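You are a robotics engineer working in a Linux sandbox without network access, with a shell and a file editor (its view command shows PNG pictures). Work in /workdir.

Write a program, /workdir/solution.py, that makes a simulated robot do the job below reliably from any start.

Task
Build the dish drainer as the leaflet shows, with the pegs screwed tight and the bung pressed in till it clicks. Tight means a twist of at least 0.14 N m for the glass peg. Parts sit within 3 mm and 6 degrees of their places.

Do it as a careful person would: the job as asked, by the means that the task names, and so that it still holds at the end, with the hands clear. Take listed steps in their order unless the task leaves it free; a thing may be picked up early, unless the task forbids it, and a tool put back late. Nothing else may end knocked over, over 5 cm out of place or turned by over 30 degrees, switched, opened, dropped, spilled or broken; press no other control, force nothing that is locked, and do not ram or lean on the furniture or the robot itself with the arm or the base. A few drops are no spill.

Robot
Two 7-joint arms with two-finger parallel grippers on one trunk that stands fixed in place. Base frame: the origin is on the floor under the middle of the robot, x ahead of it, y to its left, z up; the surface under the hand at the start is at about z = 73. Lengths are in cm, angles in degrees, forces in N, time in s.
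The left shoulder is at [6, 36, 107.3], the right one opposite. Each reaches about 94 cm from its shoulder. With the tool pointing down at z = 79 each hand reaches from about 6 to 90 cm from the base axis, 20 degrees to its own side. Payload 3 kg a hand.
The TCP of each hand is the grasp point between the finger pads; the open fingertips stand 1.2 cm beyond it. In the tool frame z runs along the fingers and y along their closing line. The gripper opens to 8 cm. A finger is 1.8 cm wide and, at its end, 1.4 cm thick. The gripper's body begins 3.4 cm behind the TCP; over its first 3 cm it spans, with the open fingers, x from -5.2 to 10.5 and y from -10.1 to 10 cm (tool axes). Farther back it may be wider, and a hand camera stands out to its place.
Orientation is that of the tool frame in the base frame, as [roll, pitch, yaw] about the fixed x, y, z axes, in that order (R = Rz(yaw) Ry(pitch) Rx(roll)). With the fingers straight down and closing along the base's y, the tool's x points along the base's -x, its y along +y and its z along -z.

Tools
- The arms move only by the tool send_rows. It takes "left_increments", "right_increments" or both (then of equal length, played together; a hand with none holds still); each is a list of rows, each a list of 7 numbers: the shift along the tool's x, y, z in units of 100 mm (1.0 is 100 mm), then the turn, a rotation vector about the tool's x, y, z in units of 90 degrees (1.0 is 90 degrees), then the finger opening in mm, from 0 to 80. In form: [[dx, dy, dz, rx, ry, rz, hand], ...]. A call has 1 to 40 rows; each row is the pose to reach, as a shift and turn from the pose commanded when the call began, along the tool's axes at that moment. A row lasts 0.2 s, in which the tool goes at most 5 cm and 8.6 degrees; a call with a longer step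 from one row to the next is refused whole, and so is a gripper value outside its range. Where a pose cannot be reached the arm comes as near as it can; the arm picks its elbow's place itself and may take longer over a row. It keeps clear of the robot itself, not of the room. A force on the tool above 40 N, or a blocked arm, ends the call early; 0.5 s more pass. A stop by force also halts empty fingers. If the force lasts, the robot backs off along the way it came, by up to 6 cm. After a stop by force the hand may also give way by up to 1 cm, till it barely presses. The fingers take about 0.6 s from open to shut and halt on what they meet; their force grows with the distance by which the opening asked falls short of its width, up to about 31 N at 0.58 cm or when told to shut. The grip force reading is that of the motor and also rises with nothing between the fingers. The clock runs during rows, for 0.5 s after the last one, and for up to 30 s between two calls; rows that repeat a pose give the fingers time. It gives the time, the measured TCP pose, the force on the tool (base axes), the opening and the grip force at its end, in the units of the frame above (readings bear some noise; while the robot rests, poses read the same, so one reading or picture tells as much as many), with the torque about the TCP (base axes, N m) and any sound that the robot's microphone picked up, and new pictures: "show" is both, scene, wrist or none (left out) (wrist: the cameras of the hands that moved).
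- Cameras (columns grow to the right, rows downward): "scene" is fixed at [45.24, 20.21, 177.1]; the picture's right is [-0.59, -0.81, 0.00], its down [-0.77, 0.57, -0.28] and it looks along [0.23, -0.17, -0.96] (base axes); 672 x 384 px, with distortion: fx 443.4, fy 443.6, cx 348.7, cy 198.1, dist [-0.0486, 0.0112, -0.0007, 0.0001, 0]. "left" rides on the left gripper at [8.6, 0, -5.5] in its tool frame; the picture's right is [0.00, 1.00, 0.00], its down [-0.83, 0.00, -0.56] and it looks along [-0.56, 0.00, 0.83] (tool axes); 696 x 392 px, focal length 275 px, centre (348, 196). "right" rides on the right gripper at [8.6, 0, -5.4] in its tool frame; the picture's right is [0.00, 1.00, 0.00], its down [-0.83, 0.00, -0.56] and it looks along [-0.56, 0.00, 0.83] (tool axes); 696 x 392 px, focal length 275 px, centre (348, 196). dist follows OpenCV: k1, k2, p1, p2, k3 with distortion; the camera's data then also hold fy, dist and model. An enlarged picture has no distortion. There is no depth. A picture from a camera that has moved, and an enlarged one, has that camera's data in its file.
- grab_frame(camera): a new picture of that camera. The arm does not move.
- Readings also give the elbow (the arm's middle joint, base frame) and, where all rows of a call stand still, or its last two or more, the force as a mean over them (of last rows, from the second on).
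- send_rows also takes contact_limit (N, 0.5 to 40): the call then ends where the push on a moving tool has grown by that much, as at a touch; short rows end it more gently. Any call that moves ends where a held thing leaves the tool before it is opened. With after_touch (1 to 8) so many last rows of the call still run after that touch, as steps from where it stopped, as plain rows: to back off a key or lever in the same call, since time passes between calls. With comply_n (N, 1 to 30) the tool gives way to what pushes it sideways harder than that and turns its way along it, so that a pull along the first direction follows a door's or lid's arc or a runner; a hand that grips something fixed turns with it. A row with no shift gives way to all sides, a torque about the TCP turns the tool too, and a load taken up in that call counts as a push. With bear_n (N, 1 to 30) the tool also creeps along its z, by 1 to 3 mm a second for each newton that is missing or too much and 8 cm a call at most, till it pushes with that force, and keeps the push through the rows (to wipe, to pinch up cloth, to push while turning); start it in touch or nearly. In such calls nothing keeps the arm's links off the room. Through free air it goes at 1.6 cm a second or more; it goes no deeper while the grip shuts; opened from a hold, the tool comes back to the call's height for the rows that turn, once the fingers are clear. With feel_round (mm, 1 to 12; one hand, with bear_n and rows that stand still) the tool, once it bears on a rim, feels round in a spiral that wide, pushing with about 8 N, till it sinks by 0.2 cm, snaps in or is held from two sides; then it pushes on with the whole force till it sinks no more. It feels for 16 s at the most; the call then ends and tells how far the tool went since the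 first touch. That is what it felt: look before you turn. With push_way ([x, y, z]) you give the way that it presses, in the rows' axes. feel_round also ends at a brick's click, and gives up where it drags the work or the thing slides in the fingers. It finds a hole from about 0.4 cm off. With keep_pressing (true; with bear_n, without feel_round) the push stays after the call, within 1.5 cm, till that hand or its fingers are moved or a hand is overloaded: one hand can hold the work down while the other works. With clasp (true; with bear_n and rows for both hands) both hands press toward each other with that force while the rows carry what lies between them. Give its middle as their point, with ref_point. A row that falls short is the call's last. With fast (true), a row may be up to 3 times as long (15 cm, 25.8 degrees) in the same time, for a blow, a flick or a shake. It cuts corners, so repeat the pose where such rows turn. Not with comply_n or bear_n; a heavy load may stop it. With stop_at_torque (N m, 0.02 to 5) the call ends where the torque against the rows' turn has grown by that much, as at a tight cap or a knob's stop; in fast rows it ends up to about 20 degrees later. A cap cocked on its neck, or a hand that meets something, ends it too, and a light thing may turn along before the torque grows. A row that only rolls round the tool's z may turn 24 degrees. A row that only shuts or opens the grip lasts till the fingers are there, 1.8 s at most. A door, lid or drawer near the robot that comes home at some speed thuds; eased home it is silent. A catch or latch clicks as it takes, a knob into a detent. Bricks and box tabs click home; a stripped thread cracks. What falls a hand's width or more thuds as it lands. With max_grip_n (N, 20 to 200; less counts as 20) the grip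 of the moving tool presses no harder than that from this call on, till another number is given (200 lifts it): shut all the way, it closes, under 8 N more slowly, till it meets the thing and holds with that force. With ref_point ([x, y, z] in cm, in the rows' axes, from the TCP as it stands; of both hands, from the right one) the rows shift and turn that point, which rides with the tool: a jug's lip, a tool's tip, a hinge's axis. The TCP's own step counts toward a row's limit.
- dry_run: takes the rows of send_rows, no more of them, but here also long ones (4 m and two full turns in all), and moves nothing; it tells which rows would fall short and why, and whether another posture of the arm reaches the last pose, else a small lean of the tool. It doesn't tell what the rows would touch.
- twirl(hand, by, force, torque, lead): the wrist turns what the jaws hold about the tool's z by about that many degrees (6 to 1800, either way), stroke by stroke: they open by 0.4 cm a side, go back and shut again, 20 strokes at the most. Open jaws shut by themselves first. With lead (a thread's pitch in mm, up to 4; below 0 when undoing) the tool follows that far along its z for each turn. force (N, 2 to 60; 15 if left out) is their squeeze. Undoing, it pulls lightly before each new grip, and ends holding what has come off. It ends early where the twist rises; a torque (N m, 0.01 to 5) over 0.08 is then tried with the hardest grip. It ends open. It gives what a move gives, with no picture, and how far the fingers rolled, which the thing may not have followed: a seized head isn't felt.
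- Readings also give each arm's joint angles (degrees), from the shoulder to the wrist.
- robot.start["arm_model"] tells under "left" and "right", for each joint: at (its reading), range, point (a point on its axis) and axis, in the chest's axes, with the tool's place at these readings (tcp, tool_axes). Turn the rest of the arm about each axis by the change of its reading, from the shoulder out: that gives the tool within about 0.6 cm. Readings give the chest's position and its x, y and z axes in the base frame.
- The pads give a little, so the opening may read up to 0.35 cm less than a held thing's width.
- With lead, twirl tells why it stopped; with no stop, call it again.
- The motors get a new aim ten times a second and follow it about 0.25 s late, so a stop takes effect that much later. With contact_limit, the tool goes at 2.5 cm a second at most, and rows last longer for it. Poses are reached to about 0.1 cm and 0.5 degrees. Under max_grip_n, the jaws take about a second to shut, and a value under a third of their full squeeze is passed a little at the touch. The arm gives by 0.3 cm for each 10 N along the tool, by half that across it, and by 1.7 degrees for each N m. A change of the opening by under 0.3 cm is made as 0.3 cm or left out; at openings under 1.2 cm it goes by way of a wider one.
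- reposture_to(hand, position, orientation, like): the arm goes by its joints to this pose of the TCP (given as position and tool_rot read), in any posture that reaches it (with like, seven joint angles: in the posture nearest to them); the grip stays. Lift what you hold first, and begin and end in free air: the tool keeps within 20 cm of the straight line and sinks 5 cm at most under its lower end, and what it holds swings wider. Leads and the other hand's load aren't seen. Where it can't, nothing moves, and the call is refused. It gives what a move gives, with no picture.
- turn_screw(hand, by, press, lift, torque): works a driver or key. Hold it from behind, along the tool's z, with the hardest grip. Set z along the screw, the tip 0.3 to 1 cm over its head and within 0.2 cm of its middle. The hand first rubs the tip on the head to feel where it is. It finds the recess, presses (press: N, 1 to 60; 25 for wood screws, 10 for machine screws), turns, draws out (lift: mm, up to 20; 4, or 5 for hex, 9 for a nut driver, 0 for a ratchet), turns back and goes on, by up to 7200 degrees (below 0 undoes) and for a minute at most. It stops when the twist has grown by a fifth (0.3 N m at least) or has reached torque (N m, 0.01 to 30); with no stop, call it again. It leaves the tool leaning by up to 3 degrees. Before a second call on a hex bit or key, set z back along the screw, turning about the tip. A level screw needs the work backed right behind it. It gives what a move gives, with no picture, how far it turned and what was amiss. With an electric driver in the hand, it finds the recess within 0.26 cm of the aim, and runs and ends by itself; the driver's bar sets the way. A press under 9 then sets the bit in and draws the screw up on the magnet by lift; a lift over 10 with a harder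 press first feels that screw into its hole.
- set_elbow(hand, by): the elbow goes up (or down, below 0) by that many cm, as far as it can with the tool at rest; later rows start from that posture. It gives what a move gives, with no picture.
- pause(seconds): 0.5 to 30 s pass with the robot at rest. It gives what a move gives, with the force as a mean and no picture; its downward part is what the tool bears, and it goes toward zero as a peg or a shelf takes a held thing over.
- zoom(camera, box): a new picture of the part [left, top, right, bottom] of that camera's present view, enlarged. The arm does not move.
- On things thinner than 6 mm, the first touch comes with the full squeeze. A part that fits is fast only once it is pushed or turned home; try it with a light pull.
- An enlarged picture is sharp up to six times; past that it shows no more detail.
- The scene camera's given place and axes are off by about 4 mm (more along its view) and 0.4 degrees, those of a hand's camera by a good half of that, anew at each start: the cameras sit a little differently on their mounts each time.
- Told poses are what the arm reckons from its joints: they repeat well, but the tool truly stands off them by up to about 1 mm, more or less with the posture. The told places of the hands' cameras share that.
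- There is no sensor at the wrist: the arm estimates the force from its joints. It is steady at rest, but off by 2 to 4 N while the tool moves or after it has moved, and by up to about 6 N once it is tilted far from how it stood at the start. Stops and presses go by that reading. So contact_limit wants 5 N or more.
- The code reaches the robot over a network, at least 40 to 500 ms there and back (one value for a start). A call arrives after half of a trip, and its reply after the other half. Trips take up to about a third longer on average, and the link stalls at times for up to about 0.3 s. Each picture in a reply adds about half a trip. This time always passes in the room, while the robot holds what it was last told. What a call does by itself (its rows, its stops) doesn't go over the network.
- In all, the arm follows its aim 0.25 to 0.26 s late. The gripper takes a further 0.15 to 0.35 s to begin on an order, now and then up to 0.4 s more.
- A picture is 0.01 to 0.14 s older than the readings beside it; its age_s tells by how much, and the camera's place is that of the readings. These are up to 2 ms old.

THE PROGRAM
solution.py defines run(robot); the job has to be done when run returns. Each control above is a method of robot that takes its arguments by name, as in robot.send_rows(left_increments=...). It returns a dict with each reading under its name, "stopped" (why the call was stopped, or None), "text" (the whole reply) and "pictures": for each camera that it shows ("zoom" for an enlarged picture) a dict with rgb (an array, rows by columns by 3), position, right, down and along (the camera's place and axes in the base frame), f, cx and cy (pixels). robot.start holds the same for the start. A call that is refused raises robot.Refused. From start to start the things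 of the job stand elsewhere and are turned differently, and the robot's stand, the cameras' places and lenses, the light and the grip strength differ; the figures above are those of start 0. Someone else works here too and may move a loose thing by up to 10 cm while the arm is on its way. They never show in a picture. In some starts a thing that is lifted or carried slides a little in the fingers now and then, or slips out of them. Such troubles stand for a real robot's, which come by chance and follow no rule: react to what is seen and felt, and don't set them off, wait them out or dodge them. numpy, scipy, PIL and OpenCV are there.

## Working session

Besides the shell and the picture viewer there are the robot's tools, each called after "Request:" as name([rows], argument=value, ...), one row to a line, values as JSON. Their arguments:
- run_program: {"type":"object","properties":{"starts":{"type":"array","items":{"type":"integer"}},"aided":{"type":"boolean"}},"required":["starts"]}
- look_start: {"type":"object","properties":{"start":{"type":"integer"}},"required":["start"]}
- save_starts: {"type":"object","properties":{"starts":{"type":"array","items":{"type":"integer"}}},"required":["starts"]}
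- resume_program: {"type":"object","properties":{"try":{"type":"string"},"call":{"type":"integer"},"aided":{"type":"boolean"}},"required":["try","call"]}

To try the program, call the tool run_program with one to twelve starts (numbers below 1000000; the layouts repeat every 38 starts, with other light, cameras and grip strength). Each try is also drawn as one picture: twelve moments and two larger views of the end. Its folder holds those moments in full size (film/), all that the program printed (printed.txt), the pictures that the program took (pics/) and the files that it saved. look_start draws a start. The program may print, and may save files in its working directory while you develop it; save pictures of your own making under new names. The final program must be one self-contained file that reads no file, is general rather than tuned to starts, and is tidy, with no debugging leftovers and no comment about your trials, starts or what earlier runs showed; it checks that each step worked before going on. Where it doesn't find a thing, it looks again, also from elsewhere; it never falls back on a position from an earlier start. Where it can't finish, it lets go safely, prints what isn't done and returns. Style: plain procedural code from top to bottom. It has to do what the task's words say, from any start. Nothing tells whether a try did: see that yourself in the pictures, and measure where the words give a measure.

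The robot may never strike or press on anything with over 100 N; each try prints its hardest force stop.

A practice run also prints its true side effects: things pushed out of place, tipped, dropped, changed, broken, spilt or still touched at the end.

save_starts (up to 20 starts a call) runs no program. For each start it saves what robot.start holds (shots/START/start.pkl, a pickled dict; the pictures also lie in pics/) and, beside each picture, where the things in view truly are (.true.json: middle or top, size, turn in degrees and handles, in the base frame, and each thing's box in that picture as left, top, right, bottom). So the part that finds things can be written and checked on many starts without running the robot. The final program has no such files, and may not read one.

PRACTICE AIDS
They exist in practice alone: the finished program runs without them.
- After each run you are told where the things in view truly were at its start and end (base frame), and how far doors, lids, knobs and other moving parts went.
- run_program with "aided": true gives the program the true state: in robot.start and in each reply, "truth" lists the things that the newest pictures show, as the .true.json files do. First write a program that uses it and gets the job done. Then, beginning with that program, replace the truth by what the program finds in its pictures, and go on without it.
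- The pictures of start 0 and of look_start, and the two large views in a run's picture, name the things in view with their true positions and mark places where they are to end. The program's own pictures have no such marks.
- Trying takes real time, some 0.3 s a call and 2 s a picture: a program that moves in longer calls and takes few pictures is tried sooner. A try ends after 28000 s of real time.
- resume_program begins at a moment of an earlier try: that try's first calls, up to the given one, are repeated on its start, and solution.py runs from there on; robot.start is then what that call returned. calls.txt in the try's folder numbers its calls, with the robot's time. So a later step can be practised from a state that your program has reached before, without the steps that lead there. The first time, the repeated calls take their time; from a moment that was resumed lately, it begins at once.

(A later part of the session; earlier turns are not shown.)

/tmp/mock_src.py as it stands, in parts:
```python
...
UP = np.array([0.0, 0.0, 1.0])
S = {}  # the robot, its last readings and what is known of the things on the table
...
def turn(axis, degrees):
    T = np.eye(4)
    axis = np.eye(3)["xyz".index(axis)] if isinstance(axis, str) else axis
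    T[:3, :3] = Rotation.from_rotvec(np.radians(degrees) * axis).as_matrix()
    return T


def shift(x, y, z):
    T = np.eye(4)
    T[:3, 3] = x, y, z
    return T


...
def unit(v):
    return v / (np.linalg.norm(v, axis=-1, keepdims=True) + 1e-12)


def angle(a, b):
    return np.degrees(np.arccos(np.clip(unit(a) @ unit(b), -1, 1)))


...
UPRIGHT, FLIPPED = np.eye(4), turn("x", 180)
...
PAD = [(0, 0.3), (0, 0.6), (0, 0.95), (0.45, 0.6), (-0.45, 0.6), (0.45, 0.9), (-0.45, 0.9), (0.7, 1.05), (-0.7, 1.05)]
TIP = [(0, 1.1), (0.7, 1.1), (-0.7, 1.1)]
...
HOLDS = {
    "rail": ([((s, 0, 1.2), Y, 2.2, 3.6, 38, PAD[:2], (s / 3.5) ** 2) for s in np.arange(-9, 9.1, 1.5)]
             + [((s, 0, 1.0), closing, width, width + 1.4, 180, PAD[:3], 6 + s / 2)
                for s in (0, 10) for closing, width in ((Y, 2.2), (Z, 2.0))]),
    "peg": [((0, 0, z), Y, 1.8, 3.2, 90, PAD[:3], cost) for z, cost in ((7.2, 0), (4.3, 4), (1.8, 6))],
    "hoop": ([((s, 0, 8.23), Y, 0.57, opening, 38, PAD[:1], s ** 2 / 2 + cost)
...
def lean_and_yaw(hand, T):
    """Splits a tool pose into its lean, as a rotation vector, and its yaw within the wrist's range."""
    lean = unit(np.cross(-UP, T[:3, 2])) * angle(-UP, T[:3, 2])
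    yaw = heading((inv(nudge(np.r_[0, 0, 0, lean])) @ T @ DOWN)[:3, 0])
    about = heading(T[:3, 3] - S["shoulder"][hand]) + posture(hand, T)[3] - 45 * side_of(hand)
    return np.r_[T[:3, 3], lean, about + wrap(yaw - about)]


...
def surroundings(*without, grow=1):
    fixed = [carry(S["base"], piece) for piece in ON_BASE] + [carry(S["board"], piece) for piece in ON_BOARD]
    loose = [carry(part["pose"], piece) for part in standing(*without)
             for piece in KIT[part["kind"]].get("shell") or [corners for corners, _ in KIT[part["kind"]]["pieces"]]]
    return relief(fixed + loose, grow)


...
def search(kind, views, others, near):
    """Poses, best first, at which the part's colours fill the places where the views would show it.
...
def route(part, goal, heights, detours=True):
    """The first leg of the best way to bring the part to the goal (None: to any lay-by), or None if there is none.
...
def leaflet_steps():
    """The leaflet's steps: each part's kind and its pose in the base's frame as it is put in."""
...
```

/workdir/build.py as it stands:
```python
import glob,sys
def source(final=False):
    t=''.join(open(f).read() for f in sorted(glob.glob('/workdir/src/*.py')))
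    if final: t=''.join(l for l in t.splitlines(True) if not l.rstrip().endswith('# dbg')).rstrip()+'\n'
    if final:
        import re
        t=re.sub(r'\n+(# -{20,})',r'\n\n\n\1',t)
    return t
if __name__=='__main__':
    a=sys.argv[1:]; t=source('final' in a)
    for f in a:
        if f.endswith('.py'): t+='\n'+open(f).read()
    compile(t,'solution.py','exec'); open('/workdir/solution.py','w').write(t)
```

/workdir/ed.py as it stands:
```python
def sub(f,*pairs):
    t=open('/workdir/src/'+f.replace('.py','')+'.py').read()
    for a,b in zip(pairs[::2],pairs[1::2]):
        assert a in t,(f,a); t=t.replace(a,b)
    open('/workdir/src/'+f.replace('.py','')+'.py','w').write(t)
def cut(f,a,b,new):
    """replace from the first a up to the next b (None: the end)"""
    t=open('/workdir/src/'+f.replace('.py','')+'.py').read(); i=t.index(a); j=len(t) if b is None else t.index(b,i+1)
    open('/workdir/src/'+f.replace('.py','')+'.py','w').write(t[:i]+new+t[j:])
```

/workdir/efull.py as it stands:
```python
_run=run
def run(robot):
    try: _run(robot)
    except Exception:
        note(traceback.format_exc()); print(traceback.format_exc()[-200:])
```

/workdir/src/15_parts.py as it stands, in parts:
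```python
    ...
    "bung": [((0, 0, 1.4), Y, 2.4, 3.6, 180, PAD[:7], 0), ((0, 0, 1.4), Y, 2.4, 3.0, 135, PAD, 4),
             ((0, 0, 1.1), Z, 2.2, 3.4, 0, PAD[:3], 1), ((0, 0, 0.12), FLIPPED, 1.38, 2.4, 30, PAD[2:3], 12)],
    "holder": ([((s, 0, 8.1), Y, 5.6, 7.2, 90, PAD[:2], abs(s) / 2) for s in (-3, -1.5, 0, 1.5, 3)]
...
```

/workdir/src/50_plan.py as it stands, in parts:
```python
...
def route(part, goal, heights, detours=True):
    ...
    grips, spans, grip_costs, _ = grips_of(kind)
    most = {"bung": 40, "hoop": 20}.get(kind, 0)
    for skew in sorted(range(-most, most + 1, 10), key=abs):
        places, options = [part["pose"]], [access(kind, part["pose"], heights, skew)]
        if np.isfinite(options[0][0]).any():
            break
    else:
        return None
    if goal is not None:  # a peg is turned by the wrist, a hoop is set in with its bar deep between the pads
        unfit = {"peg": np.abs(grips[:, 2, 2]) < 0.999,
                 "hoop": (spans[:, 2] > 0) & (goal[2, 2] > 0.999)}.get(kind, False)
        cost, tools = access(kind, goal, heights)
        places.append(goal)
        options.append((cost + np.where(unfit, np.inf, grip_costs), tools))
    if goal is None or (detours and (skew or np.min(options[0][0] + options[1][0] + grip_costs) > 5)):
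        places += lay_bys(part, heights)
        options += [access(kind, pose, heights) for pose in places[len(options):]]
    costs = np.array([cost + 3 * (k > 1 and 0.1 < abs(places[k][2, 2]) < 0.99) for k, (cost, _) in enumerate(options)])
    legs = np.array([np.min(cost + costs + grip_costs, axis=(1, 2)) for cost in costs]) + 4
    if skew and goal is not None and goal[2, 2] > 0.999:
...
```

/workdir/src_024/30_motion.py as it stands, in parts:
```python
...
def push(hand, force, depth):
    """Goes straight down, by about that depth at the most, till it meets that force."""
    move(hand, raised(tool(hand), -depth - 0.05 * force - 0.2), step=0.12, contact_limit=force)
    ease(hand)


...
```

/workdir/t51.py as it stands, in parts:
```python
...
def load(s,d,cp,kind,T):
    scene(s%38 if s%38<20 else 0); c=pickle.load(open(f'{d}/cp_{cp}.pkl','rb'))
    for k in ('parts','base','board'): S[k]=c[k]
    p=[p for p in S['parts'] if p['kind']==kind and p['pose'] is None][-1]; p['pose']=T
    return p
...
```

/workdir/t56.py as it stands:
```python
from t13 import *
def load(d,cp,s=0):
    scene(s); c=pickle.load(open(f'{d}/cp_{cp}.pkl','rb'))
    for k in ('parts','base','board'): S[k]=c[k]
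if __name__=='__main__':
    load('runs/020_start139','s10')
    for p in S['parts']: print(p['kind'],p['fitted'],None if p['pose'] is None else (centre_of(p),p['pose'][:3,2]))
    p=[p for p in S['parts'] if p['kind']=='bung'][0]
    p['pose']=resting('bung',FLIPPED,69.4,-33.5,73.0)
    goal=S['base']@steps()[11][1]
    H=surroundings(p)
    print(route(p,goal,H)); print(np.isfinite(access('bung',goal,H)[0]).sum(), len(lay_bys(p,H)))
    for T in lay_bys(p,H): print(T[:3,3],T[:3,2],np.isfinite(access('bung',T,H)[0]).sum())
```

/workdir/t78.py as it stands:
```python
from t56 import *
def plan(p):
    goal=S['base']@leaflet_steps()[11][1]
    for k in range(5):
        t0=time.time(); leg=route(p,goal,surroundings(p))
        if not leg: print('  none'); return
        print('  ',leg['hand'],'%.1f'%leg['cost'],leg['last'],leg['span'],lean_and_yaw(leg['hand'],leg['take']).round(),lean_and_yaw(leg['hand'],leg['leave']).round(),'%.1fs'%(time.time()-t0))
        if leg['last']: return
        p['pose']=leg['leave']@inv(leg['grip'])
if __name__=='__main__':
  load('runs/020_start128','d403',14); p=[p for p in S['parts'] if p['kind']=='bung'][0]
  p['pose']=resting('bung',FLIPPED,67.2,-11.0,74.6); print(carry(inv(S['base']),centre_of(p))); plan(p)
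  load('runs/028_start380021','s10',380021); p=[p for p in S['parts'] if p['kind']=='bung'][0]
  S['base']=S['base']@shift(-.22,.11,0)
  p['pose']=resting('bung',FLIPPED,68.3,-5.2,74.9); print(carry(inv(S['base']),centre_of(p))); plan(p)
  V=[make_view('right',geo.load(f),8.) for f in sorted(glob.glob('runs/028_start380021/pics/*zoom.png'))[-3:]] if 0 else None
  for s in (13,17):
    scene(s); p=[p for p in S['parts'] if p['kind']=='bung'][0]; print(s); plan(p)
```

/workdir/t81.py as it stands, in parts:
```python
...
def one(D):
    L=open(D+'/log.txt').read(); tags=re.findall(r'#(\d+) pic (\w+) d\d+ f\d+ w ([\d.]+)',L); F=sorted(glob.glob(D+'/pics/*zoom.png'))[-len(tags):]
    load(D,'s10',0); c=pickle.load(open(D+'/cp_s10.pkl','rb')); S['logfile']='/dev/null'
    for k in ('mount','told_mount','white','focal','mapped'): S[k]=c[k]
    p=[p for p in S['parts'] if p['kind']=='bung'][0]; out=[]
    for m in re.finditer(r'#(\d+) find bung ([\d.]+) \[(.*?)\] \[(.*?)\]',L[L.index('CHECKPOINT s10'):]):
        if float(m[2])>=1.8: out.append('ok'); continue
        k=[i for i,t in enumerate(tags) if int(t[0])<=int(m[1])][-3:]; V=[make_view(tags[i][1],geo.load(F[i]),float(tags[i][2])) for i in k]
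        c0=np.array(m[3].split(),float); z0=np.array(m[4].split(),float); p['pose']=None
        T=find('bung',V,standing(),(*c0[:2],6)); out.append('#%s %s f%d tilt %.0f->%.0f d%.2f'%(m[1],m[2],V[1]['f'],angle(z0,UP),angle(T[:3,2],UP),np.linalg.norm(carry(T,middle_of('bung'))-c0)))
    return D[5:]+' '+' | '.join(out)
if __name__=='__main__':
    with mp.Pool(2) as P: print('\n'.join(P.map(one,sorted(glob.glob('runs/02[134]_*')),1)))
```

View /tmp/m.png

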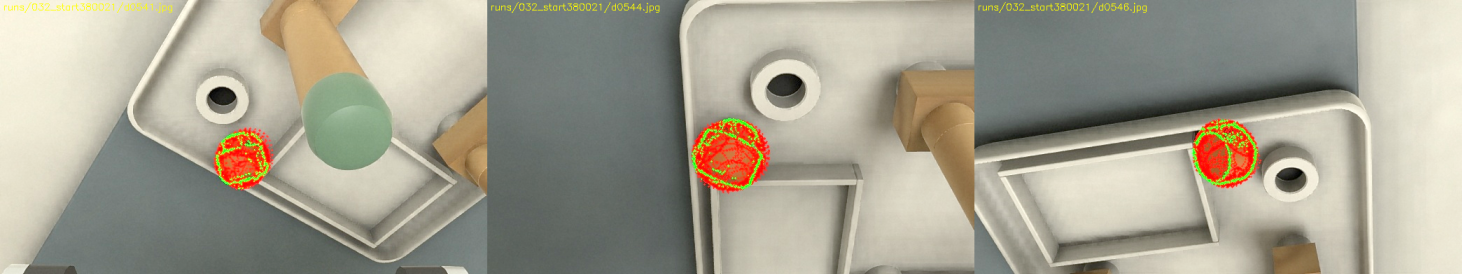

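```bash
cd /workdir && python3 - <<'EOF'
from ed import *
sub('15_parts','''             ((0, 0, 1.1), Z, 2.2, 3.4, 0, PAD[:3], 1), ((0, 0, 0.12), FLIPPED, 1.38, 2.4, 30, PAD[2:3], 12)],''',
'''             ((0, 0, 1.1), Z, 2.2, 3.4, 0, PAD[:3], 1), ((0, 0, 1.8), Y, 2.4, 3.0, 135, TIP[:1], 14),
             ((0, 0, 0.12), FLIPPED, 1.38, 2.4, 30, PAD[2:3], 14)],''')
sub('50_plan','''    if goal is not None:  # a peg is turned by the wrist, a hoop is set in with its bar deep between the pads
        unfit = {"peg": np.abs(grips[:, 2, 2]) < 0.999,
                 "hoop": (spans[:, 2] > 0) & (goal[2, 2] > 0.999)}.get(kind, False)
''','''    if goal is not None:  # a peg is turned by the wrist; the fingertips alone can't press a hoop or the bung in
        unfit = {"peg": np.abs(grips[:, 2, 2]) < 0.999, "bung": spans[:, 2] > 0,
                 "hoop": (spans[:, 2] > 0) & (goal[2, 2] > 0.999)}.get(kind, False)
''')
sub('30_motion','step=0.12, contact_limit=force','step=0.08, contact_limit=force')
EOF
cat > t84.py <<'EOF'
from t78 import *
import re, multiprocessing as mp
H1=list(HOLDS['bung'])
def one(D):
    L=open(D+'/log.txt').read(); L=L[L.index('CHECKPOINT s10'):]
    m=re.search(r'find bung [\d.]+ \[(.*?)\] \[(.*?)\].*\n.* leg bung (\w+) ([\d.]+) (\w+)',L)
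    if not m: return D+' -'
    load(D,'s10',0); p=[p for p in S['parts'] if p['kind']=='bung'][0]
    c=np.array(m[1].split(),float); z=unit(np.array(m[2].split(),float)); ax=np.cross(UP,z); ax=unit(ax) if np.linalg.norm(ax)>1e-6 else np.array([1.,0,0])
    p['pose']=shift(*c)@turn(ax,angle(UP,z))@shift(0,0,-1.1)
    if float(m[4])<12: return D[5:]+' easy'
    leg=route(p,S['base']@leaflet_steps()[11][1],surroundings(p))
    return '%s %s tilt %.0f was %s %s %s now %s'%(D[5:],c,angle(UP,z),m[3],m[4],m[5],leg and (leg['hand'],'%.1f'%leg['cost'],leg['last'],leg['span'],lean_and_yaw(leg['hand'],leg['take'])[3:].round()))
if __name__=='__main__':
    with mp.Pool(2) as P: print('\n'.join(o for o in P.map(one,[d for d in sorted(glob.glob('runs/019_*')+glob.glob('runs/02[134]_*')+['runs/017_start19'])],1) if 'easy' not in o))
EOF
python3 t84.py; python3 t82.py B "2.6, -2.3, 3.0" -25; python3 build.py e17.py
```

```text
017_start19 [ 93.21 -37.04  74.19] tilt 90 was right 43.9 False now ('right', '40.8', np.False_, array([2.61, 3.  , 0.  ]), array([-18., -35.,   0., 132.]))
019_start22 [ 79.27 -31.27  74.17] tilt 90 was right 25.8 False now ('right', '26.3', np.False_, array([2.4, 3.6, 0. ]), array([  7.,   3.,  -0., -87.]))
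019_start25 [ 69.26 -33.3   74.22] tilt 179 was right 45.5 False now ('right', '45.5', np.False_, array([2.4, 3.6, 0. ]), array([  7.,  28.,  -0., 165.]))
019_start27 [ 78.26 -42.1   74.2 ] tilt 90 was right 26.0 True now ('right', '26.6', np.True_, array([2.4, 3.6, 0. ]), array([30., -4.,  0., 88.]))
019_start28 [ 80.61 -38.3   74.07] tilt 180 was right 46.0 False now ('right', '46.0', np.False_, array([2.4, 3.6, 0. ]), array([ 16., -16.,   0.,  45.]))
019_start30 [ 81.67 -23.72  75.37] tilt 94 was right 26.5 False now ('right', '26.0', np.False_, array([2.2, 3.4, 0. ]), array([-12., -19.,   0., -22.]))
021_start154 [ 92.09 -30.62  75.14] tilt 0 was right 14.8 True now ('right', '14.7', np.True_, array([2.4, 3.6, 0. ]), array([  0., -30.,   0.,  -0.]))
021_start160 [ 84.11 -46.66  74.2 ] tilt 90 was right 28.8 False now ('right', '28.8', np.False_, array([2.4, 3.6, 0. ]), array([  6.,  -8.,   0., -55.]))
021_start164 [ 90.78 -29.09  75.15] tilt 0 was right 13.5 True now ('right', '13.5', np.True_, array([2.4, 3.6, 0. ]), array([ -6., -22.,   0., -15.]))
021_start166 [ 91.99 -27.    75.03] tilt 2 was right 15.1 True now ('right', '15.2', np.True_, array([2.4, 3.6, 0. ]), array([  0., -24.,   0.,  -0.]))
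021_start167 [ 78.   -47.05  74.15] tilt 90 was right 20.0 True now ('right', '20.1', np.True_, array([2.4, 3.6, 0. ]), array([37., -1.,  0., 90.]))
021_start174 [ 79.18 -31.11  74.39] tilt 89 was right 25.1 False now ('right', '25.8', np.False_, array([2.4, 3.6, 0. ]), array([  8.,  -7.,   0., -83.]))
021_start177 [ 69.35 -33.39  74.04] tilt 180 was right 45.8 False now ('right', '45.9', np.False_, array([2.4, 3.6, 0. ]), array([  8.,  29.,  -0., 165.]))
023_start191 [ 88.58 -37.45  74.07] tilt 8 was right 13.3 True now ('right', '11.8', np.True_, array([2.4, 3.6, 0. ]), array([  1., -15.,   0.,  -0.]))
023_start196 [ 84.31 -22.65  74.38] tilt 91 was right 27.4 False now ('right', '27.3', np.False_, array([2.4, 3.6, 0. ]), array([ 3., -7.,  0., -4.]))
023_start201 [ 55.   -32.31  74.15] tilt 90 was right 26.1 False now ('right', '26.3', np.False_, array([2.4, 3.6, 0. ]), array([ 1.,  8., -0.,  1.]))
023_start203 [ 81.5  -38.35  74.22] tilt 179 was right 46.1 False now ('right', '46.1', np.False_, array([2.4, 3.6, 0. ]), array([ 15., -16.,   0.,  45.]))
023_start207 [ 62.   -43.37  74.14] tilt 180 was right 45.0 False now ('right', '45.1', np.False_, array([2.4, 3.6, 0. ]), array([-0., 45.,  0., -0.]))
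023_start208 [ 74.68 -46.97  74.03] tilt 89 was right 20.8 True now ('right', '20.5', np.True_, array([2.4, 3.6, 0. ]), array([37.,  0., -0., 90.]))
023_start209 [ 93.13 -37.04  74.32] tilt 91 was right 44.5 False now ('right', '43.3', np.False_, array([2.61, 3.6 , 0.  ]), array([-17., -35.,   0., 132.]))
024_start246 [ 74.73 -47.09  74.06] tilt 91 was right 28.1 False now ('right', '28.4', np.False_, array([2.4, 3.6, 0. ]), array([30., -4.,  0., 88.]))
024_start255 [ 78.4  -42.14  74.04] tilt 89 was right 28.4 False now ('right', '28.4', np.False_, array([2.4, 3.6, 0. ]), array([ 14.,  -8.,   0., -96.]))
024_start256 [ 80.67 -38.19  73.88] tilt 179 was right 46.2 False now ('right', '46.2', np.False_, array([2.4, 3.6, 0. ]), array([ 17., -13.,   0.,  52.]))
024_start284 [ 74.68 -47.02  74.22] tilt 90 was right 20.5 True now ('right', '20.5', np.True_, array([2.4, 3.6, 0. ]), array([37.,  1., -0., 90.]))
```

```bash
cd /workdir && ls && ls runs | tail -15 && wc -l src/*.py
```

```text
build.py
e1.py
e10.py
e11.py
e12.py
e13.py
e14.py
e15.py
e16.py
e17.py
e2.py
e3.py
e4.py
e5.py
e6.py
e7.py
e8.py
e9.py
ed.py
efull.py
ev.sh
ev2.sh
ev3.sh
final_a.py
geo.py
lg.sh
lib0.py
lib1.py
lint.py
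mock.py
mont.py
pics
runs
shots
solution.py
src
src_021
src_024
start0
t1.py
t10.py
t11.py
t12.py
t13.py
t14.py
t15.py
t16.py
t17.py
t18.py
t19.py
t2.py
t20.py
t21.py
t22.py
t23.py
t24.py
t25.py
t26.py
t27.py
t28.py
t29.py
t3.py
t30.py
t31.py
t32.py
t33.py
t34.py
t35.py
t36.py
t37.py
t38.py
t39.py
t4.py
t40.py
t41.py
t42.py
t43.py
t44.py
t45.py
t46.py
t47.py
t48.py
t49.py
t5.py
t50.py
t51.py
t52.py
t53.py
t54.py
t55.py
t56.py
t57.py
t58.py
t59.py
t6.py
t60.py
t61.py
t62.py
t63.py
t64.py
t65.py
t66.py
t67.py
t7.py
t70.py
t71.py
t72.py
t73.py
t74.py
t75.py
t76.py
t77.py
t78.py
t79.py
t8.py
t80.py
t81.py
t82.py
t83.py
t84.py
t9.py
v
025_start35
025_start36
025_start37
025_start380001
025_start380004
025_start380009
025_start380013
025_start380016
025_start380021
027_start380021
028_start380021
029_start380021
030_start380021
031_start380021
032_start380021
   94 src/10_head.py
  133 src/15_parts.py
  261 src/20_vision.py
  156 src/30_motion.py
  115 src/35_room.py
  137 src/40_look.py
  297 src/45_find.py
  115 src/50_plan.py
  249 src/60_handle.py
  344 src/70_fit.py
   49 src/80_run.py
   18 src/90_dbg.py
    6 src/91_dev.py
 1974 total
```

```bash
cd /workdir && cp solution.py dev_e17.py && (time python3 mock.py 3 efull.py) 2>&1 | tail -15; python3 build.py final && python3 lint.py | grep -v shadows; wc -l solution.py
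```

```text
The dish drainer is built.
sim 661 s, calls 349, cpu 40 s strained rows: 0

real	0m40.830s
user	0m40.034s
sys	0m0.960s
unused globals ['run']
line 1245 122
4+ blank lines 0 | words []
['base', 'board', 'bung', 'clicks', 'focal', 'grips', 'held', 'holder', 'hoop', 'mapped', 'mount', 'opening', 'parts', 'reply', 'robot', 'shoulder', 'told_mount', 'white']
1917 solution.py
```

```bash
cd /workdir && diff final_a.py solution.py
```

```text
177c177
< TIP = [(0, 1.1)]
---
> TIP = [(0, 1.1), (0.7, 1.1), (-0.7, 1.1)]
189c189
<              + [((s, 0, 8.23), turn("x", roll), 0.57, 1.6, 30, TIP, 3 + abs(s))
---
>              + [((s, 0, 8.23), turn("x", roll), 0.57, 1.6, 30, TIP[:1], 3 + abs(s))
192c192,193
<              + [((s * 5.5, 0, z), X, 0.57, 1.6, 135, TIP, 8) for s in (-1, 1) for z in (1.2, 3.3, 5.4)]),
---
>              + [((s * 5.5, 0, z), turn("z", roll) @ X, 0.57, 1.6, 135, TIP, 8)
>                 for s in (-1, 1) for z in (1.2, 3.3, 5.4) for roll in (-10, -5, 0, 5, 10)]),
194c195,196
<              ((0, 0, 1.1), Z, 2.2, 3.4, 0, PAD[:3], 1)],
---
>              ((0, 0, 1.1), Z, 2.2, 3.4, 0, PAD[:3], 1), ((0, 0, 1.8), Y, 2.4, 3.0, 135, TIP[:1], 14),
>              ((0, 0, 0.12), FLIPPED, 1.38, 2.4, 30, PAD[2:3], 14)],
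200c202
<                 + [((0, 0, z), X, 4.9, 6.3, 90, TIP, 3 + abs(z - 5.2) / 2) for z in (1.2, 5.2, 9.2)]),
---
>                 + [((0, 0, z), X, 4.9, 6.3, 90, TIP[:1], 3 + abs(z - 5.2) / 2) for z in (1.2, 5.2, 9.2)]),
616c618
<     move(hand, raised(tool(hand), -depth - 0.05 * force - 0.2), step=0.12, contact_limit=force)
---
>     move(hand, raised(tool(hand), -depth - 0.05 * force - 0.2), step=0.08, contact_limit=force)
1067c1069
<             return tilted, better
---
>             return raised(tilted, np.clip(-headroom(relief([]), carry(tilted, corners_of(kind))), 0, 0.3)), better
1119,1123c1121,1129
<     _, value, best = max(judged, key=lambda entry: entry[0])
<     if kind == "rail" and best is not None:  # its four long sides differ only in their holes
<         for roll in (90, 180, 270):
<             judge(value, best @ shift(0, 0, 1) @ turn("x", roll) @ shift(0, 0, -1))
<         _, _, best = max(judged, key=lambda entry: entry[0])
---
>     total, value, best = max(judged, key=lambda entry: entry[0])
>     turns = []
>     if kind == "rail":  # its four long sides differ only in their holes
>         turns = [turn("x", roll) for roll in (90, 180, 270)]
>     if kind == "bung" and total < 1.8:  # it may lean on something, any way up
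>         turns = [turn("z", yaw) @ turn("y", tilt) for yaw in range(0, 360, 60) for tilt in (35, 70, 110, 145)]
>     for by in turns if best is not None else []:
>         judge(value, best @ shift(*middle_of(kind)) @ by @ shift(*-middle_of(kind)))
>     _, _, best = max(judged, key=lambda entry: entry[0])
1203c1209
<                     span = (width, opening, 0.35 * (on_pad is TIP))
---
>                     span = (width, opening, 0.35 * ((x, z) in TIP))
1239c1245
<              "bung": [turn("y", tilt) for tilt in (0, 10, 90, 105)]}.get(kind, [])  # a tilted bung settles by itself
---
>              "bung": [turn("y", tilt) for tilt in (0, 10, 90, 105, 180)]}.get(kind, [])  # a tilted bung settles by itself
1249c1255
<         upright = rest[2, 2] > 0.999
---
>         upright = abs(rest[2, 2]) > 0.999
1270,1271c1276,1277
<     if goal is not None:  # a peg is turned by the wrist, a hoop is set in with its bar deep between the pads
<         unfit = {"peg": np.abs(grips[:, 2, 2]) < 0.999,
---
>     if goal is not None:  # a peg is turned by the wrist; the fingertips alone can't press a hoop or the bung in
>         unfit = {"peg": np.abs(grips[:, 2, 2]) < 0.999, "bung": spans[:, 2] > 0,
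1450c1456,1457
<     spot = min(spots, key=lambda T: round(float(level_at(heights, T[:3, 3]))))
---
>     taken = [T for T in spots if holder["pose"] is not None and apart("holder", holder["pose"], T) < 0.5]
>     spot = min(taken or spots, key=lambda T: round(float(level_at(heights, T[:3, 3]))))
1459c1466
<     if (holder["pose"] is None or apart("holder", holder["pose"], spot) > 0.5) and not bring(holder, spot):
---
>     if not taken and not bring(holder, spot):
1675c1682,1687
<             if short() < slack or S["clicks"] > clicks or (kind == "bung" and phase == 2):
---
>             if S["clicks"] > clicks:
>                 return True
>             if kind == "bung" and np.linalg.norm((tool(hand) - T)[:2, 3]) > 0.35:  # it has tipped between the pads
>                 move(hand, raised(tool(hand), 2), step=0.5)
>                 return False
>             if short() < slack or (kind == "bung" and phase == 2):
```

```bash
cd /workdir && python3 - <<'E'
from ed import sub
sub('50_plan','''for tilt in (0, 10, 90, 105, 180)]}.get(kind, [])  # a tilted bung settles by itself''','''for tilt in (0, 10, 90, 105, 180)]}.get(kind, [])  # tilted, it settles by itself''')
E
(FALL=1 python3 mock.py 5 efull.py) 2>&1 | tail -4; python3 build.py final && python3 lint.py | grep -v shadows; sed -n 1,420p solution.py
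```

```text
The dish drainer is built.
sim 731 s, calls 346, cpu 37 s strained rows: 8
unused globals ['run']
4+ blank lines 0 | words []
['base', 'board', 'bung', 'clicks', 'focal', 'grips', 'held', 'holder', 'hoop', 'mapped', 'mount', 'opening', 'parts', 'reply', 'robot', 'shoulder', 'told_mount', 'white']
"""Builds the dish drainer: rails, pegs, hoops, bung, cutlery holder, divider.

Lengths are in cm, angles in degrees, poses are 4 x 4 matrices in the robot's base frame.
"""
import itertools
import re

import cv2
import numpy as np
from scipy.spatial.transform import Rotation

HANDS = ("left", "right")
UP = np.array([0.0, 0.0, 1.0])
S = {}  # the robot, its last readings and what is known of the things on the table


# ---------------------------------------------------------------- poses

def turn(axis, degrees):
    T = np.eye(4)
    axis = np.eye(3)["xyz".index(axis)] if isinstance(axis, str) else axis
    T[:3, :3] = Rotation.from_rotvec(np.radians(degrees) * axis).as_matrix()
    return T


def shift(x, y, z):
    T = np.eye(4)
    T[:3, 3] = x, y, z
    return T


def inv(T):
    out = np.eye(4)
    out[:3, :3] = T[:3, :3].T
    out[:3, 3] = -T[:3, :3].T @ T[:3, 3]
    return out


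def carry(T, points):
    return np.asarray(points, float) @ T[:3, :3].T + T[:3, 3]


def nudge(x):
    """The pose of a shift x[:3] and a rotation vector x[3:]."""
    T = shift(*x[:3])
    T[:3, :3] = Rotation.from_rotvec(np.radians(x[3:6])).as_matrix()
    return T


def as_six(T):
    return np.r_[T[:3, 3], Rotation.from_matrix(T[:3, :3]).as_rotvec(degrees=True)]


def unit(v):
    return v / (np.linalg.norm(v, axis=-1, keepdims=True) + 1e-12)


def angle(a, b):
    return np.degrees(np.arccos(np.clip(unit(a) @ unit(b), -1, 1)))


def heading(v):
    return np.degrees(np.arctan2(v[1], v[0]))


def wrap(degrees):
    return (degrees + 180) % 360 - 180


DOWN = turn("y", 180)  # the tool pointing down, its camera on the robot's side


# ---------------------------------------------------------------- shapes, as convex sets of corners

def block(xs, ys, zs):
    return np.array(list(itertools.product(xs, ys, zs)), float)


def circle(radius, z, n=32):
    a = np.linspace(0, 2 * np.pi, n, endpoint=False)
    return np.c_[radius * np.cos(a), radius * np.sin(a), np.full(n, z)]


def lathe(*profile):
    return np.vstack([circle(radius, z) for radius, z in profile])


def rounded(half_x, half_y, radius, z):
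    a = np.radians(np.add.outer([0, 90, 180, 270], np.linspace(0, 90, 6)))
    x = np.array([[1], [-1], [-1], [1]]) * (half_x - radius) + radius * np.cos(a)
    y = np.array([[1], [1], [-1], [-1]]) * (half_y - radius) + radius * np.sin(a)
    return np.c_[x.ravel(), y.ravel(), np.full(x.size, z)]


# ---------------------------------------------------------------- the kit
# A part's frame has z up as it is fitted, and its origin in the middle of its underside. The base's frame
# has x toward the leaflet and y toward the hoops; its origin lies on the parts board. The board's frame is
# where the base stood at first.

BOARD_THICKNESS, TRAY_FLOOR = 1.0, 0.6
STUD_X, STUD_Y, STUD_TOP, BOSS_TOP = 5.5, (-6.8, 13.8), 4.5, 1.6
RAIL_TOP = BOSS_TOP + 2.0
HOOP_HOLES = (-6.4, -3.2, 0.0, 3.2, 6.4)
DRAIN = (-5.8, -12.2, 1.57)
FRAME = (2.82, -11.98)
BOARD = block((-14, 16), (-38, 38), (-BOARD_THICKNESS, 0))
TABLE = block((-43, 38), (-60, 60), (-BOARD_THICKNESS,))
WALL_Y = -63.0

DRAIN_RIM = (circle(0.72, DRAIN[2]) + (DRAIN[0], DRAIN[1], 0), UP, "hole")
FRAME_RIM = (rounded(4.33, 2.92, 0.01, 1.75) + (*FRAME, 0), UP, "hole")
BASE = {"pieces": [(np.vstack([rounded(9.5, 16.0, 1.38, z) for z in (0.53, 1.73)]), "white")], "rims": [DRAIN_RIM]}


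def walls(x, y, half_x, half_y, thickness, top):
    xs, ys = x + np.array([-half_x, half_x]), y + np.array([-half_y, half_y])
    return ([block((a, a - np.sign(a - x) * thickness), ys, (0, top)) for a in xs]
            + [block(xs, (b, b - np.sign(b - y) * thickness), (0, top)) for b in ys])


TRAY = block((-9.5, 9.5), (-16, 16), (0, TRAY_FLOOR))
ON_BASE = (
    walls(0, 0, 9.5, 16.0, 0.5, 1.75) + walls(*FRAME, 4.65, 3.25, 0.3, 1.75)
    + [lathe((1.3, 0), (1.3, DRAIN[2])) + (DRAIN[0], DRAIN[1], 0)]
    + [lathe((radius, 0), (radius, top)) + (x, y, 0) for x in (STUD_X, -STUD_X) for y in STUD_Y
       for radius, top in ((0.9, BOSS_TOP), (0.3, STUD_TOP))])
STANDS = [block((x - 1.0, x + 1.0), (19.5, 36.5), (0, 2.0)) for x in (2.5, 13.5)] + [
    block((-8.3, -6.3), (19.8, 25.8), (0, 2.6))]
SLOTS = {"hoop": [shift(8, 21.6 + 3.2 * k, 0.5) for k in range(5)], "divider": [shift(-7.3, 22.8, 0) @ turn("z", 90)]}
ON_BOARD = (
    STANDS + [lathe((1.3, 0), (1.3, 0.9)) + (12.8, -33.5, 0)]
    # the pins on which the pegs stand
    + [lathe((0.2, 0), (0.2, 0.6)) + (-10.5 + 5.8 * k, -33.5, 0) for k in range(4)]
    # the leaflet, which leans back, and the wall
    + [block((x, 40), (-22, 22), (0, 1.55 * (x - 17.5))) for x in np.arange(18.3, 36)]
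    + [block((-70, 60), (WALL_Y - 20, WALL_Y + 1), (0, 45))])


def hoop_pieces(half=5.5, height=8.23, bend=2.0, rod=0.285):
    path = [(half, 0.0, 0.0)] + [(half - bend + bend * np.cos(a), height - bend + bend * np.sin(a), a)
                                 for a in np.radians(np.linspace(0, 90, 5))]
    path += [(-x, z, np.pi - a) for x, z, a in path[::-1]]
    ring = circle(rod, 0, 12)
    rings = [np.c_[x + ring[:, 0] * np.cos(a), ring[:, 1], z + ring[:, 0] * np.sin(a)] for x, z, a in path]
    return [(np.vstack(rings[i:i + 2]), "dark") for i in range(len(rings) - 1)]


def rail_holes():
    top = [(circle(0.32, 2.0) + (x, 0, 0), UP, "hole") for x in HOOP_HOLES + (-10.3, 10.3)]
    return top + [(circle(0.32, 0.0) + (x, 0, 0), -UP, "hole") for x in (-10.3, 10.3)]


# rests: the turns from upright in which the part stays put; twins: how many turns about z look alike
UPRIGHT, FLIPPED = np.eye(4), turn("x", 180)
KIT = {
    "rail": {"count": 2, "twins": 2, "rests": [UPRIGHT, turn("x", 90), FLIPPED, turn("y", -90)], "rims": rail_holes(),
             "pieces": [(block((-11.5, 11.5), (-1.1, 1.1), (0, 2.0)), "wood")]},
    "peg": {"count": 4, "twins": 24, "rests": [UPRIGHT, turn("y", 90)],
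            "rims": [(circle(0.8, 8.6), UP, "crease")],
            "pieces": [(lathe((0.8, 0), (0.9, 0.9), (0.9, 7.2)), "wood"),
                       (lathe((0.92, 7.2), (0.92, 8.3), (0.8, 8.6)), "mint")]},
    "hoop": {"count": 5, "twins": 2, "rests": [UPRIGHT, turn("x", 90)], "pieces": hoop_pieces()},
    "bung": {"count": 1, "twins": 24, "rests": [UPRIGHT, turn("y", 90), FLIPPED],
             "rims": [(circle(1.04, 2.2), UP, "crease"), (circle(0.58, 0), -UP, "crease")],
             "pieces": [(lathe((0.58, 0), (0.69, 0.12), (0.69, 0.8)), "orange"),
                        (lathe((1.2, 0.8), (1.2, 2.0), (1.04, 2.2)), "orange")]},
    "holder": {"count": 1, "twins": 2, "rests": [UPRIGHT, turn("x", 90), turn("y", 90), FLIPPED],
               "rims": [(rounded(3.89, 2.54, 0.38, 8.95), UP, "hole")],
               "pieces": [(np.vstack([rounded(4.17, 2.8, 0.62, z) for z in (0, 8.95)]), "green")],
               "shell": walls(0, 0, 4.17, 2.8, 0.5, 8.95) + [block((-4, 4), (-2.6, 2.6), (0, 0.4))]},
    "divider": {"count": 1, "twins": 2, "rests": [UPRIGHT, turn("x", 90), turn("y", 90)],
                "pieces": [(block((-2.45, 2.45), (-0.2, 0.2), (0, 10.4)), "pale")]},
}

# places on a finger's pad, as x and z in the tool's frame; with TIP the fingertips go down till they touch
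PAD = [(0, 0.3), (0, 0.6), (0, 0.95), (0.45, 0.6), (-0.45, 0.6), (0.45, 0.9), (-0.45, 0.9), (0.7, 1.05), (-0.7, 1.05)]
TIP = [(0, 1.1), (0.7, 1.1), (-0.7, 1.1)]

# Where a part may be gripped: the point between the pads, the closing line, the part's width there, the fingers'
# opening, their widest slant about the closing line, the places on the pad that may serve, and the grip's cost.
X, Y, Z = turn("z", 90), np.eye(4), turn("x", 90)  # closing lines, as the turns that bring the part's y onto them
HOLDS = {
    "rail": ([((s, 0, 1.2), Y, 2.2, 3.6, 38, PAD[:2], (s / 3.5) ** 2) for s in np.arange(-9, 9.1, 1.5)]
             + [((s, 0, 1.0), closing, width, width + 1.4, 180, PAD[:3], 6 + s / 2)
                for s in (0, 10) for closing, width in ((Y, 2.2), (Z, 2.0))]),
    "peg": [((0, 0, z), Y, 1.8, 3.2, 90, PAD[:3], cost) for z, cost in ((7.2, 0), (4.3, 4), (1.8, 6))],
    "hoop": ([((s, 0, 8.23), Y, 0.57, opening, 38, PAD[:1], s ** 2 / 2 + cost)
              for s in (-2, -1, 0, 1, 2) for opening, cost in ((2.0, 0), (1.3, 2))]
             + [((s, 0, 8.23), turn("x", roll), 0.57, 1.6, 30, TIP[:1], 3 + abs(s))
                for s in (-3, -1.5, 0, 1.5, 3) for roll in range(0, 136, 15)]
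             + [((s * 4.91, 0, 7.64), turn("y", -45 * s) @ X, 0.57, 1.6, 135, TIP, 7) for s in (-1, 1)]
             + [((s * 5.5, 0, z), turn("z", roll) @ X, 0.57, 1.6, 135, TIP, 8)
                for s in (-1, 1) for z in (1.2, 3.3, 5.4) for roll in (-10, -5, 0, 5, 10)]),
    "bung": [((0, 0, 1.4), Y, 2.4, 3.6, 180, PAD[:7], 0), ((0, 0, 1.4), Y, 2.4, 3.0, 135, PAD, 4),
             ((0, 0, 1.1), Z, 2.2, 3.4, 0, PAD[:3], 1), ((0, 0, 1.8), Y, 2.4, 3.0, 135, TIP[:1], 14),
             ((0, 0, 0.12), FLIPPED, 1.38, 2.4, 30, PAD[2:3], 14)],
    "holder": ([((s, 0, 8.1), Y, 5.6, 7.2, 90, PAD[:2], abs(s) / 2) for s in (-3, -1.5, 0, 1.5, 3)]
               + [((s, 0, 0.9), Y, 5.6, 7.2, 180, PAD[:1], 3) for s in (-3, 0, 3)]
               + [((s, y, 8.1), X, 0.3, 2.0, 53, PAD[:1], 4) for s in (-4.06, 4.06) for y in (-1.0, 1.0)]),
    "divider": ([((0, 0, 9.9), X, 4.9, 6.3, 90, PAD[:7], 0)]
                + [((s, 0, 9.8), Y, 0.4, 2.0, 53, PAD[:2], 4 + abs(s) / 2) for s in (-1.5, 0, 1.5)]
                + [((0, 0, z), X, 4.9, 6.3, 90, TIP[:1], 3 + abs(z - 5.2) / 2) for z in (1.2, 5.2, 9.2)]),
}


def corners_of(kind):
    return np.vstack([corners for corners, _ in KIT[kind]["pieces"]])


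def middle_of(kind):
    return (corners_of(kind).min(0) + corners_of(kind).max(0)) / 2


def pieces_of(part):
    return [carry(part["pose"], corners) for corners, _ in KIT[part["kind"]]["pieces"]]


def centre_of(part):
    return carry(part["pose"], middle_of(part["kind"]))


def resting(kind, rest, x, y, level):
    """The pose of a part that lies turned by `rest` on that level, with its middle over (x, y)."""
    T = rest @ shift(*-middle_of(kind))
    return shift(x, y, level - carry(T, corners_of(kind))[:, 2].min()) @ T


# ---------------------------------------------------------------- pictures

# hue of each material against white, as log red/green and log blue/green, and the spread of each
HUES = {"wood": (0.32, -0.50, 0.20, 0.20), "mint": (-0.30, -0.18, 0.10, 0.10), "green": (-0.42, -0.28, 0.17, 0.15),
        "orange": (0.75, -0.80, 0.24, 0.50), "board": (-0.14, 0.10, 0.07, 0.07), "white": (0.0, 0.0, 0.08, 0.08)}


def camera_pose(picture):
    T = shift(*picture["position"])
    T[:3, :3] = Rotation.from_matrix(np.c_[picture["right"], picture["down"], picture["along"]]).as_matrix()
    return T


def make_view(hand, picture, width):
    """A picture together with the tool pose and finger opening at which it was taken."""
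    return {"hand": hand, "rgb": picture["rgb"].astype(np.float32), "f": picture["f"], "width": width,
            "centre": np.array([picture["cx"], picture["cy"]]) - 0.5,
            "tool": camera_pose(picture) @ inv(S["told_mount"][hand])}


def eye(view):
    return view["tool"] @ S["mount"][view["hand"]]


def project(view, points, camera=None):
    q = carry(inv(eye(view) if camera is None else camera), points)
    return view["centre"] + view["f"] * q[..., :2] / np.maximum(q[..., 2:], 0.5)


def on_level(view, pixels, z):
    """Where the rays through these pixels meet the level z."""
    camera = eye(view)
    flat = (np.asarray(pixels, float) - view["centre"]) / view["f"]
    rays = np.concatenate([flat, np.ones_like(flat[..., :1])], -1) @ camera[:3, :3].T
    return camera[:3, 3] + rays * (z - camera[2, 3]) / np.minimum(rays[..., 2:], -1e-3)


def white_level(rgb):
    """The colour of the table top, the largest bright area above the fingers."""
    pixels = rgb[:260].reshape(-1, 3).astype(float) + 2
    return np.median(pixels[pixels.sum(1) > np.percentile(pixels.sum(1), 75)], axis=0)


def likeness(hand, rgb, material):
    """How much these colours look like the material, from 0 to 1."""
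    c = (rgb + 2) / S["white"][hand]
    level = c[..., 1]
    red, blue = np.log(c[..., 0] / level), np.log(c[..., 2] / level)
    if material == "dark":
        return np.clip((0.45 - c.max(-1)) / 0.15, 0, 1) * np.exp(-(np.hypot(red, blue) / 0.25) ** 4)
    a, b, spread_a, spread_b = HUES[material]
    if material == "green":  # it pales where it is brightly lit
        a, b = (hue * (1.25 - np.minimum(level, 0.8)) for hue in (a, b))
    like = np.exp(-0.7 * np.hypot((red - a) / spread_a, (blue - b) / spread_b) ** 4)
    if material == "white":
        like = like * np.clip((level - 0.3) / 0.15, 0, 1)
    return like


def mask_of(view, material):
    if material not in view:
        rgb = cv2.GaussianBlur(view["rgb"], (0, 0), 0.8)
        view[material] = likeness(view["hand"], rgb, material)
        if material == "dark":  # a rod is darker than what lies on both sides of it, a shadow is not
            around = cv2.morphologyEx(rgb.sum(2), cv2.MORPH_CLOSE, np.ones((int(view["f"] / 40) * 2 + 1,) * 2))
            view[material] *= np.clip((0.8 - rgb.sum(2) / (around + 1)) / 0.2, 0, 1)
    return view[material]


def hull_of(view, corners):
    pixels = project(view, corners).astype(np.float32)
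    order = cv2.convexHull(pixels, returnPoints=False).ravel()
    return pixels[order], order


def paint(view, pieces, grow=0):
    """The pixels that these convex pieces cover."""
    canvas = np.zeros(view["rgb"].shape[:2], np.uint8)
    for corners in pieces:
        if carry(inv(eye(view)), corners)[:, 2].max() > 1:
            cv2.fillConvexPoly(canvas, np.round(hull_of(view, corners)[0] * 4).astype(np.int32), 1, shift=2)
    return cv2.dilate(canvas, np.ones((2 * grow + 1,) * 2, np.uint8)) if grow else canvas


def sample(image, pixels, fill=0):
    pixels = np.asarray(pixels, np.float32)
    out = cv2.remap(image, pixels.reshape(len(pixels), -1, 2), None, cv2.INTER_LINEAR,
                    borderMode=cv2.BORDER_CONSTANT, borderValue=fill)
    return out.reshape(pixels.shape[:-1] + image.shape[2:])


def finger_pieces(width):
    """Pads, finger ends and finger roots, in the tool's frame."""
    pieces = []
    for side in (-1, 1):
        def slab(y0, y1, z):
            return block((-0.9, 0.9), (side * (width / 2 + y0), side * (width / 2 + y1)), (z,))
        pieces += [np.vstack([slab(0.05, 1.4, 1.2), slab(0.05, 1.4, -0.6)]),
                   np.vstack([slab(0.8, 1.5, -0.6), slab(1.5, 3.0, -3.4)])]
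    return pieces


def hidden_mask(view, others=(), grow=4):
    fingers = [carry(view["tool"], piece) for piece in finger_pieces(view["width"])]
    return paint(view, fingers + list(others), grow)


def behind_stand(view, points):
    """Whether the line of sight to each point meets one of the stands on the board."""
    camera = np.float32(carry(inv(S["board"]), eye(view)[:3, 3]))
    rays = np.moveaxis(np.float32(carry(inv(S["board"]), points)) - camera, -1, 0) + 1e-9
    hidden = False
    for stand in STANDS:
        a, b = ([side / ray for side, ray in zip(corner - camera, rays)] for corner in np.float32(stand[[0, -1]]))
        hidden |= np.minimum(a, b).max(0) < np.minimum(np.maximum(a, b).min(0), 1)
    return hidden


# ---------------------------------------------------------------- fitting shapes to edges

def walk(view, T, starts, ends, inside, gap=7.0):
    """Points about `gap` pixels apart along segments, with their normals away from the pixel `inside`."""
    a, b = project(view, carry(T, starts)), project(view, carry(T, ends))
    length = np.minimum(np.linalg.norm(b - a, axis=1), 3000) + 1e-9
    reached = np.r_[0, np.cumsum(length)]
    at = np.arange(gap / 2, reached[-1], gap)
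    k = np.searchsorted(reached, at) - 1
    share = ((at - reached[k]) / length[k])[:, None]
    depth_a, depth_b = (np.maximum(carry(inv(eye(view)) @ T, p[k])[:, 2:], 0.5) for p in (starts, ends))
    share = share * depth_a / (share * depth_a + (1 - share) * depth_b)
    normals = unit((b - a)[k] @ np.array([[0, 1], [-1, 0]]))
    normals *= np.sign(np.sum(normals * (a[k] - inside), axis=1))[:, None]
    return starts[k] + share * (ends[k] - starts[k]), normals


def outline(view, shape, T, hidden):
    """The shape's visible outline and the rims of its holes: (points, normals, material) in groups."""
    groups = []
    pieces = [carry(T, corners) for corners, _ in shape["pieces"]]
    distances = [np.linalg.norm(piece.mean(0) - eye(view)[:3, 3]) for piece in pieces]
    for i, (corners, material) in enumerate(shape["pieces"]):
        if material is None:
            continue
        hull, order = hull_of(view, pieces[i])
        points, normals = walk(view, T, corners[order], corners[np.roll(order, -1)], hull.mean(0))
        if len(points):
            covered = paint(view, [pieces[j] for j, (_, its) in enumerate(shape["pieces"])
                                   if j != i and (its == material or distances[j] < distances[i])])
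            keep = sample(covered, project(view, carry(T, points)) + 2.5 * normals) == 0
            groups.append((points[keep], normals[keep], material))
    for rim, way, material in shape.get("rims", ()):
        if unit(eye(view)[:3, 3] - carry(T, rim.mean(0))) @ T[:3, :3] @ way > 0.3:
            middle = project(view, carry(T, rim.mean(0)))
            groups.append(walk(view, T, rim, np.roll(rim, -1, 0), middle, 4.0) + (material,))
    visible = []
    for points, normals, material in groups:
        if len(points):
            world = carry(T, points)
            pixels = project(view, world)
            keep = (sample(hidden, pixels, 1) == 0) & (carry(inv(eye(view)), world)[:, 2] > 2)
            keep &= np.all((pixels > 5) & (pixels < np.array(hidden.shape[::-1]) - 6), axis=1)
            keep &= ~behind_stand(view, world)
            if material == "white":  # it shows against the board, not against the table
                behind = carry(inv(S["board"]), on_level(view, pixels + 4 * normals, S["board"][2, 3]))
                keep &= np.all((behind > BOARD.min(0))[:, :2] & (behind < BOARD.max(0))[:, :2], axis=1)
            if keep.any():
                visible.append((points[keep], normals[keep], material))
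    return visible


def find_edges(view, pixels, normals, material, reach):
    """Offsets along the normals to the edge that has the material on its inner side; nan where there is none."""
    steps = np.arange(-reach - 3, reach + 3.01, 0.5)
    across = normals @ np.array([[0, 1], [-1, 0]])
    grid = (pixels[:, None, None] + steps[:, None, None] * normals[:, None, None]
            + np.array([-1.5, 0, 1.5])[:, None] * across[:, None, None])
    colours = sample(view["rgb"], np.clip(grid, 0, np.array(view["rgb"].shape[1::-1]) - 1)).mean(2)
    inner, outer = colours[:, :-12], colours[:, 12:]
    rise = np.sum((colours[:, 8:-4] - colours[:, 4:-8]) * unit(outer - inner), -1)
    brighter = np.log((outer.sum(-1) + 9) / (inner.sum(-1) + 9))
    if material == "hole":
        gate = np.clip(brighter / 0.15, 0, 1)
    elif material == "dark":
        gate = np.clip(brighter / 0.15, 0, 1) * likeness(view["hand"], inner, "dark")
    elif material == "white":
        gate = np.clip(-brighter / 0.15, 0, 1) * likeness(view["hand"], inner, "white")
    elif material == "crease":
        gate = 1.0
    elif material == "pale":
        gate = likeness(view["hand"], inner, "white")
    else:
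        gate = likeness(view["hand"], inner, material) * (1 - 0.8 * likeness(view["hand"], outer, material))
    strength = rise * gate / S["white"][view["hand"]][1]
```

```bash
cd /workdir && cp solution.py final_b.py && rm -rf src_033 && cp -r src src_033
```

```text
(no output)
```

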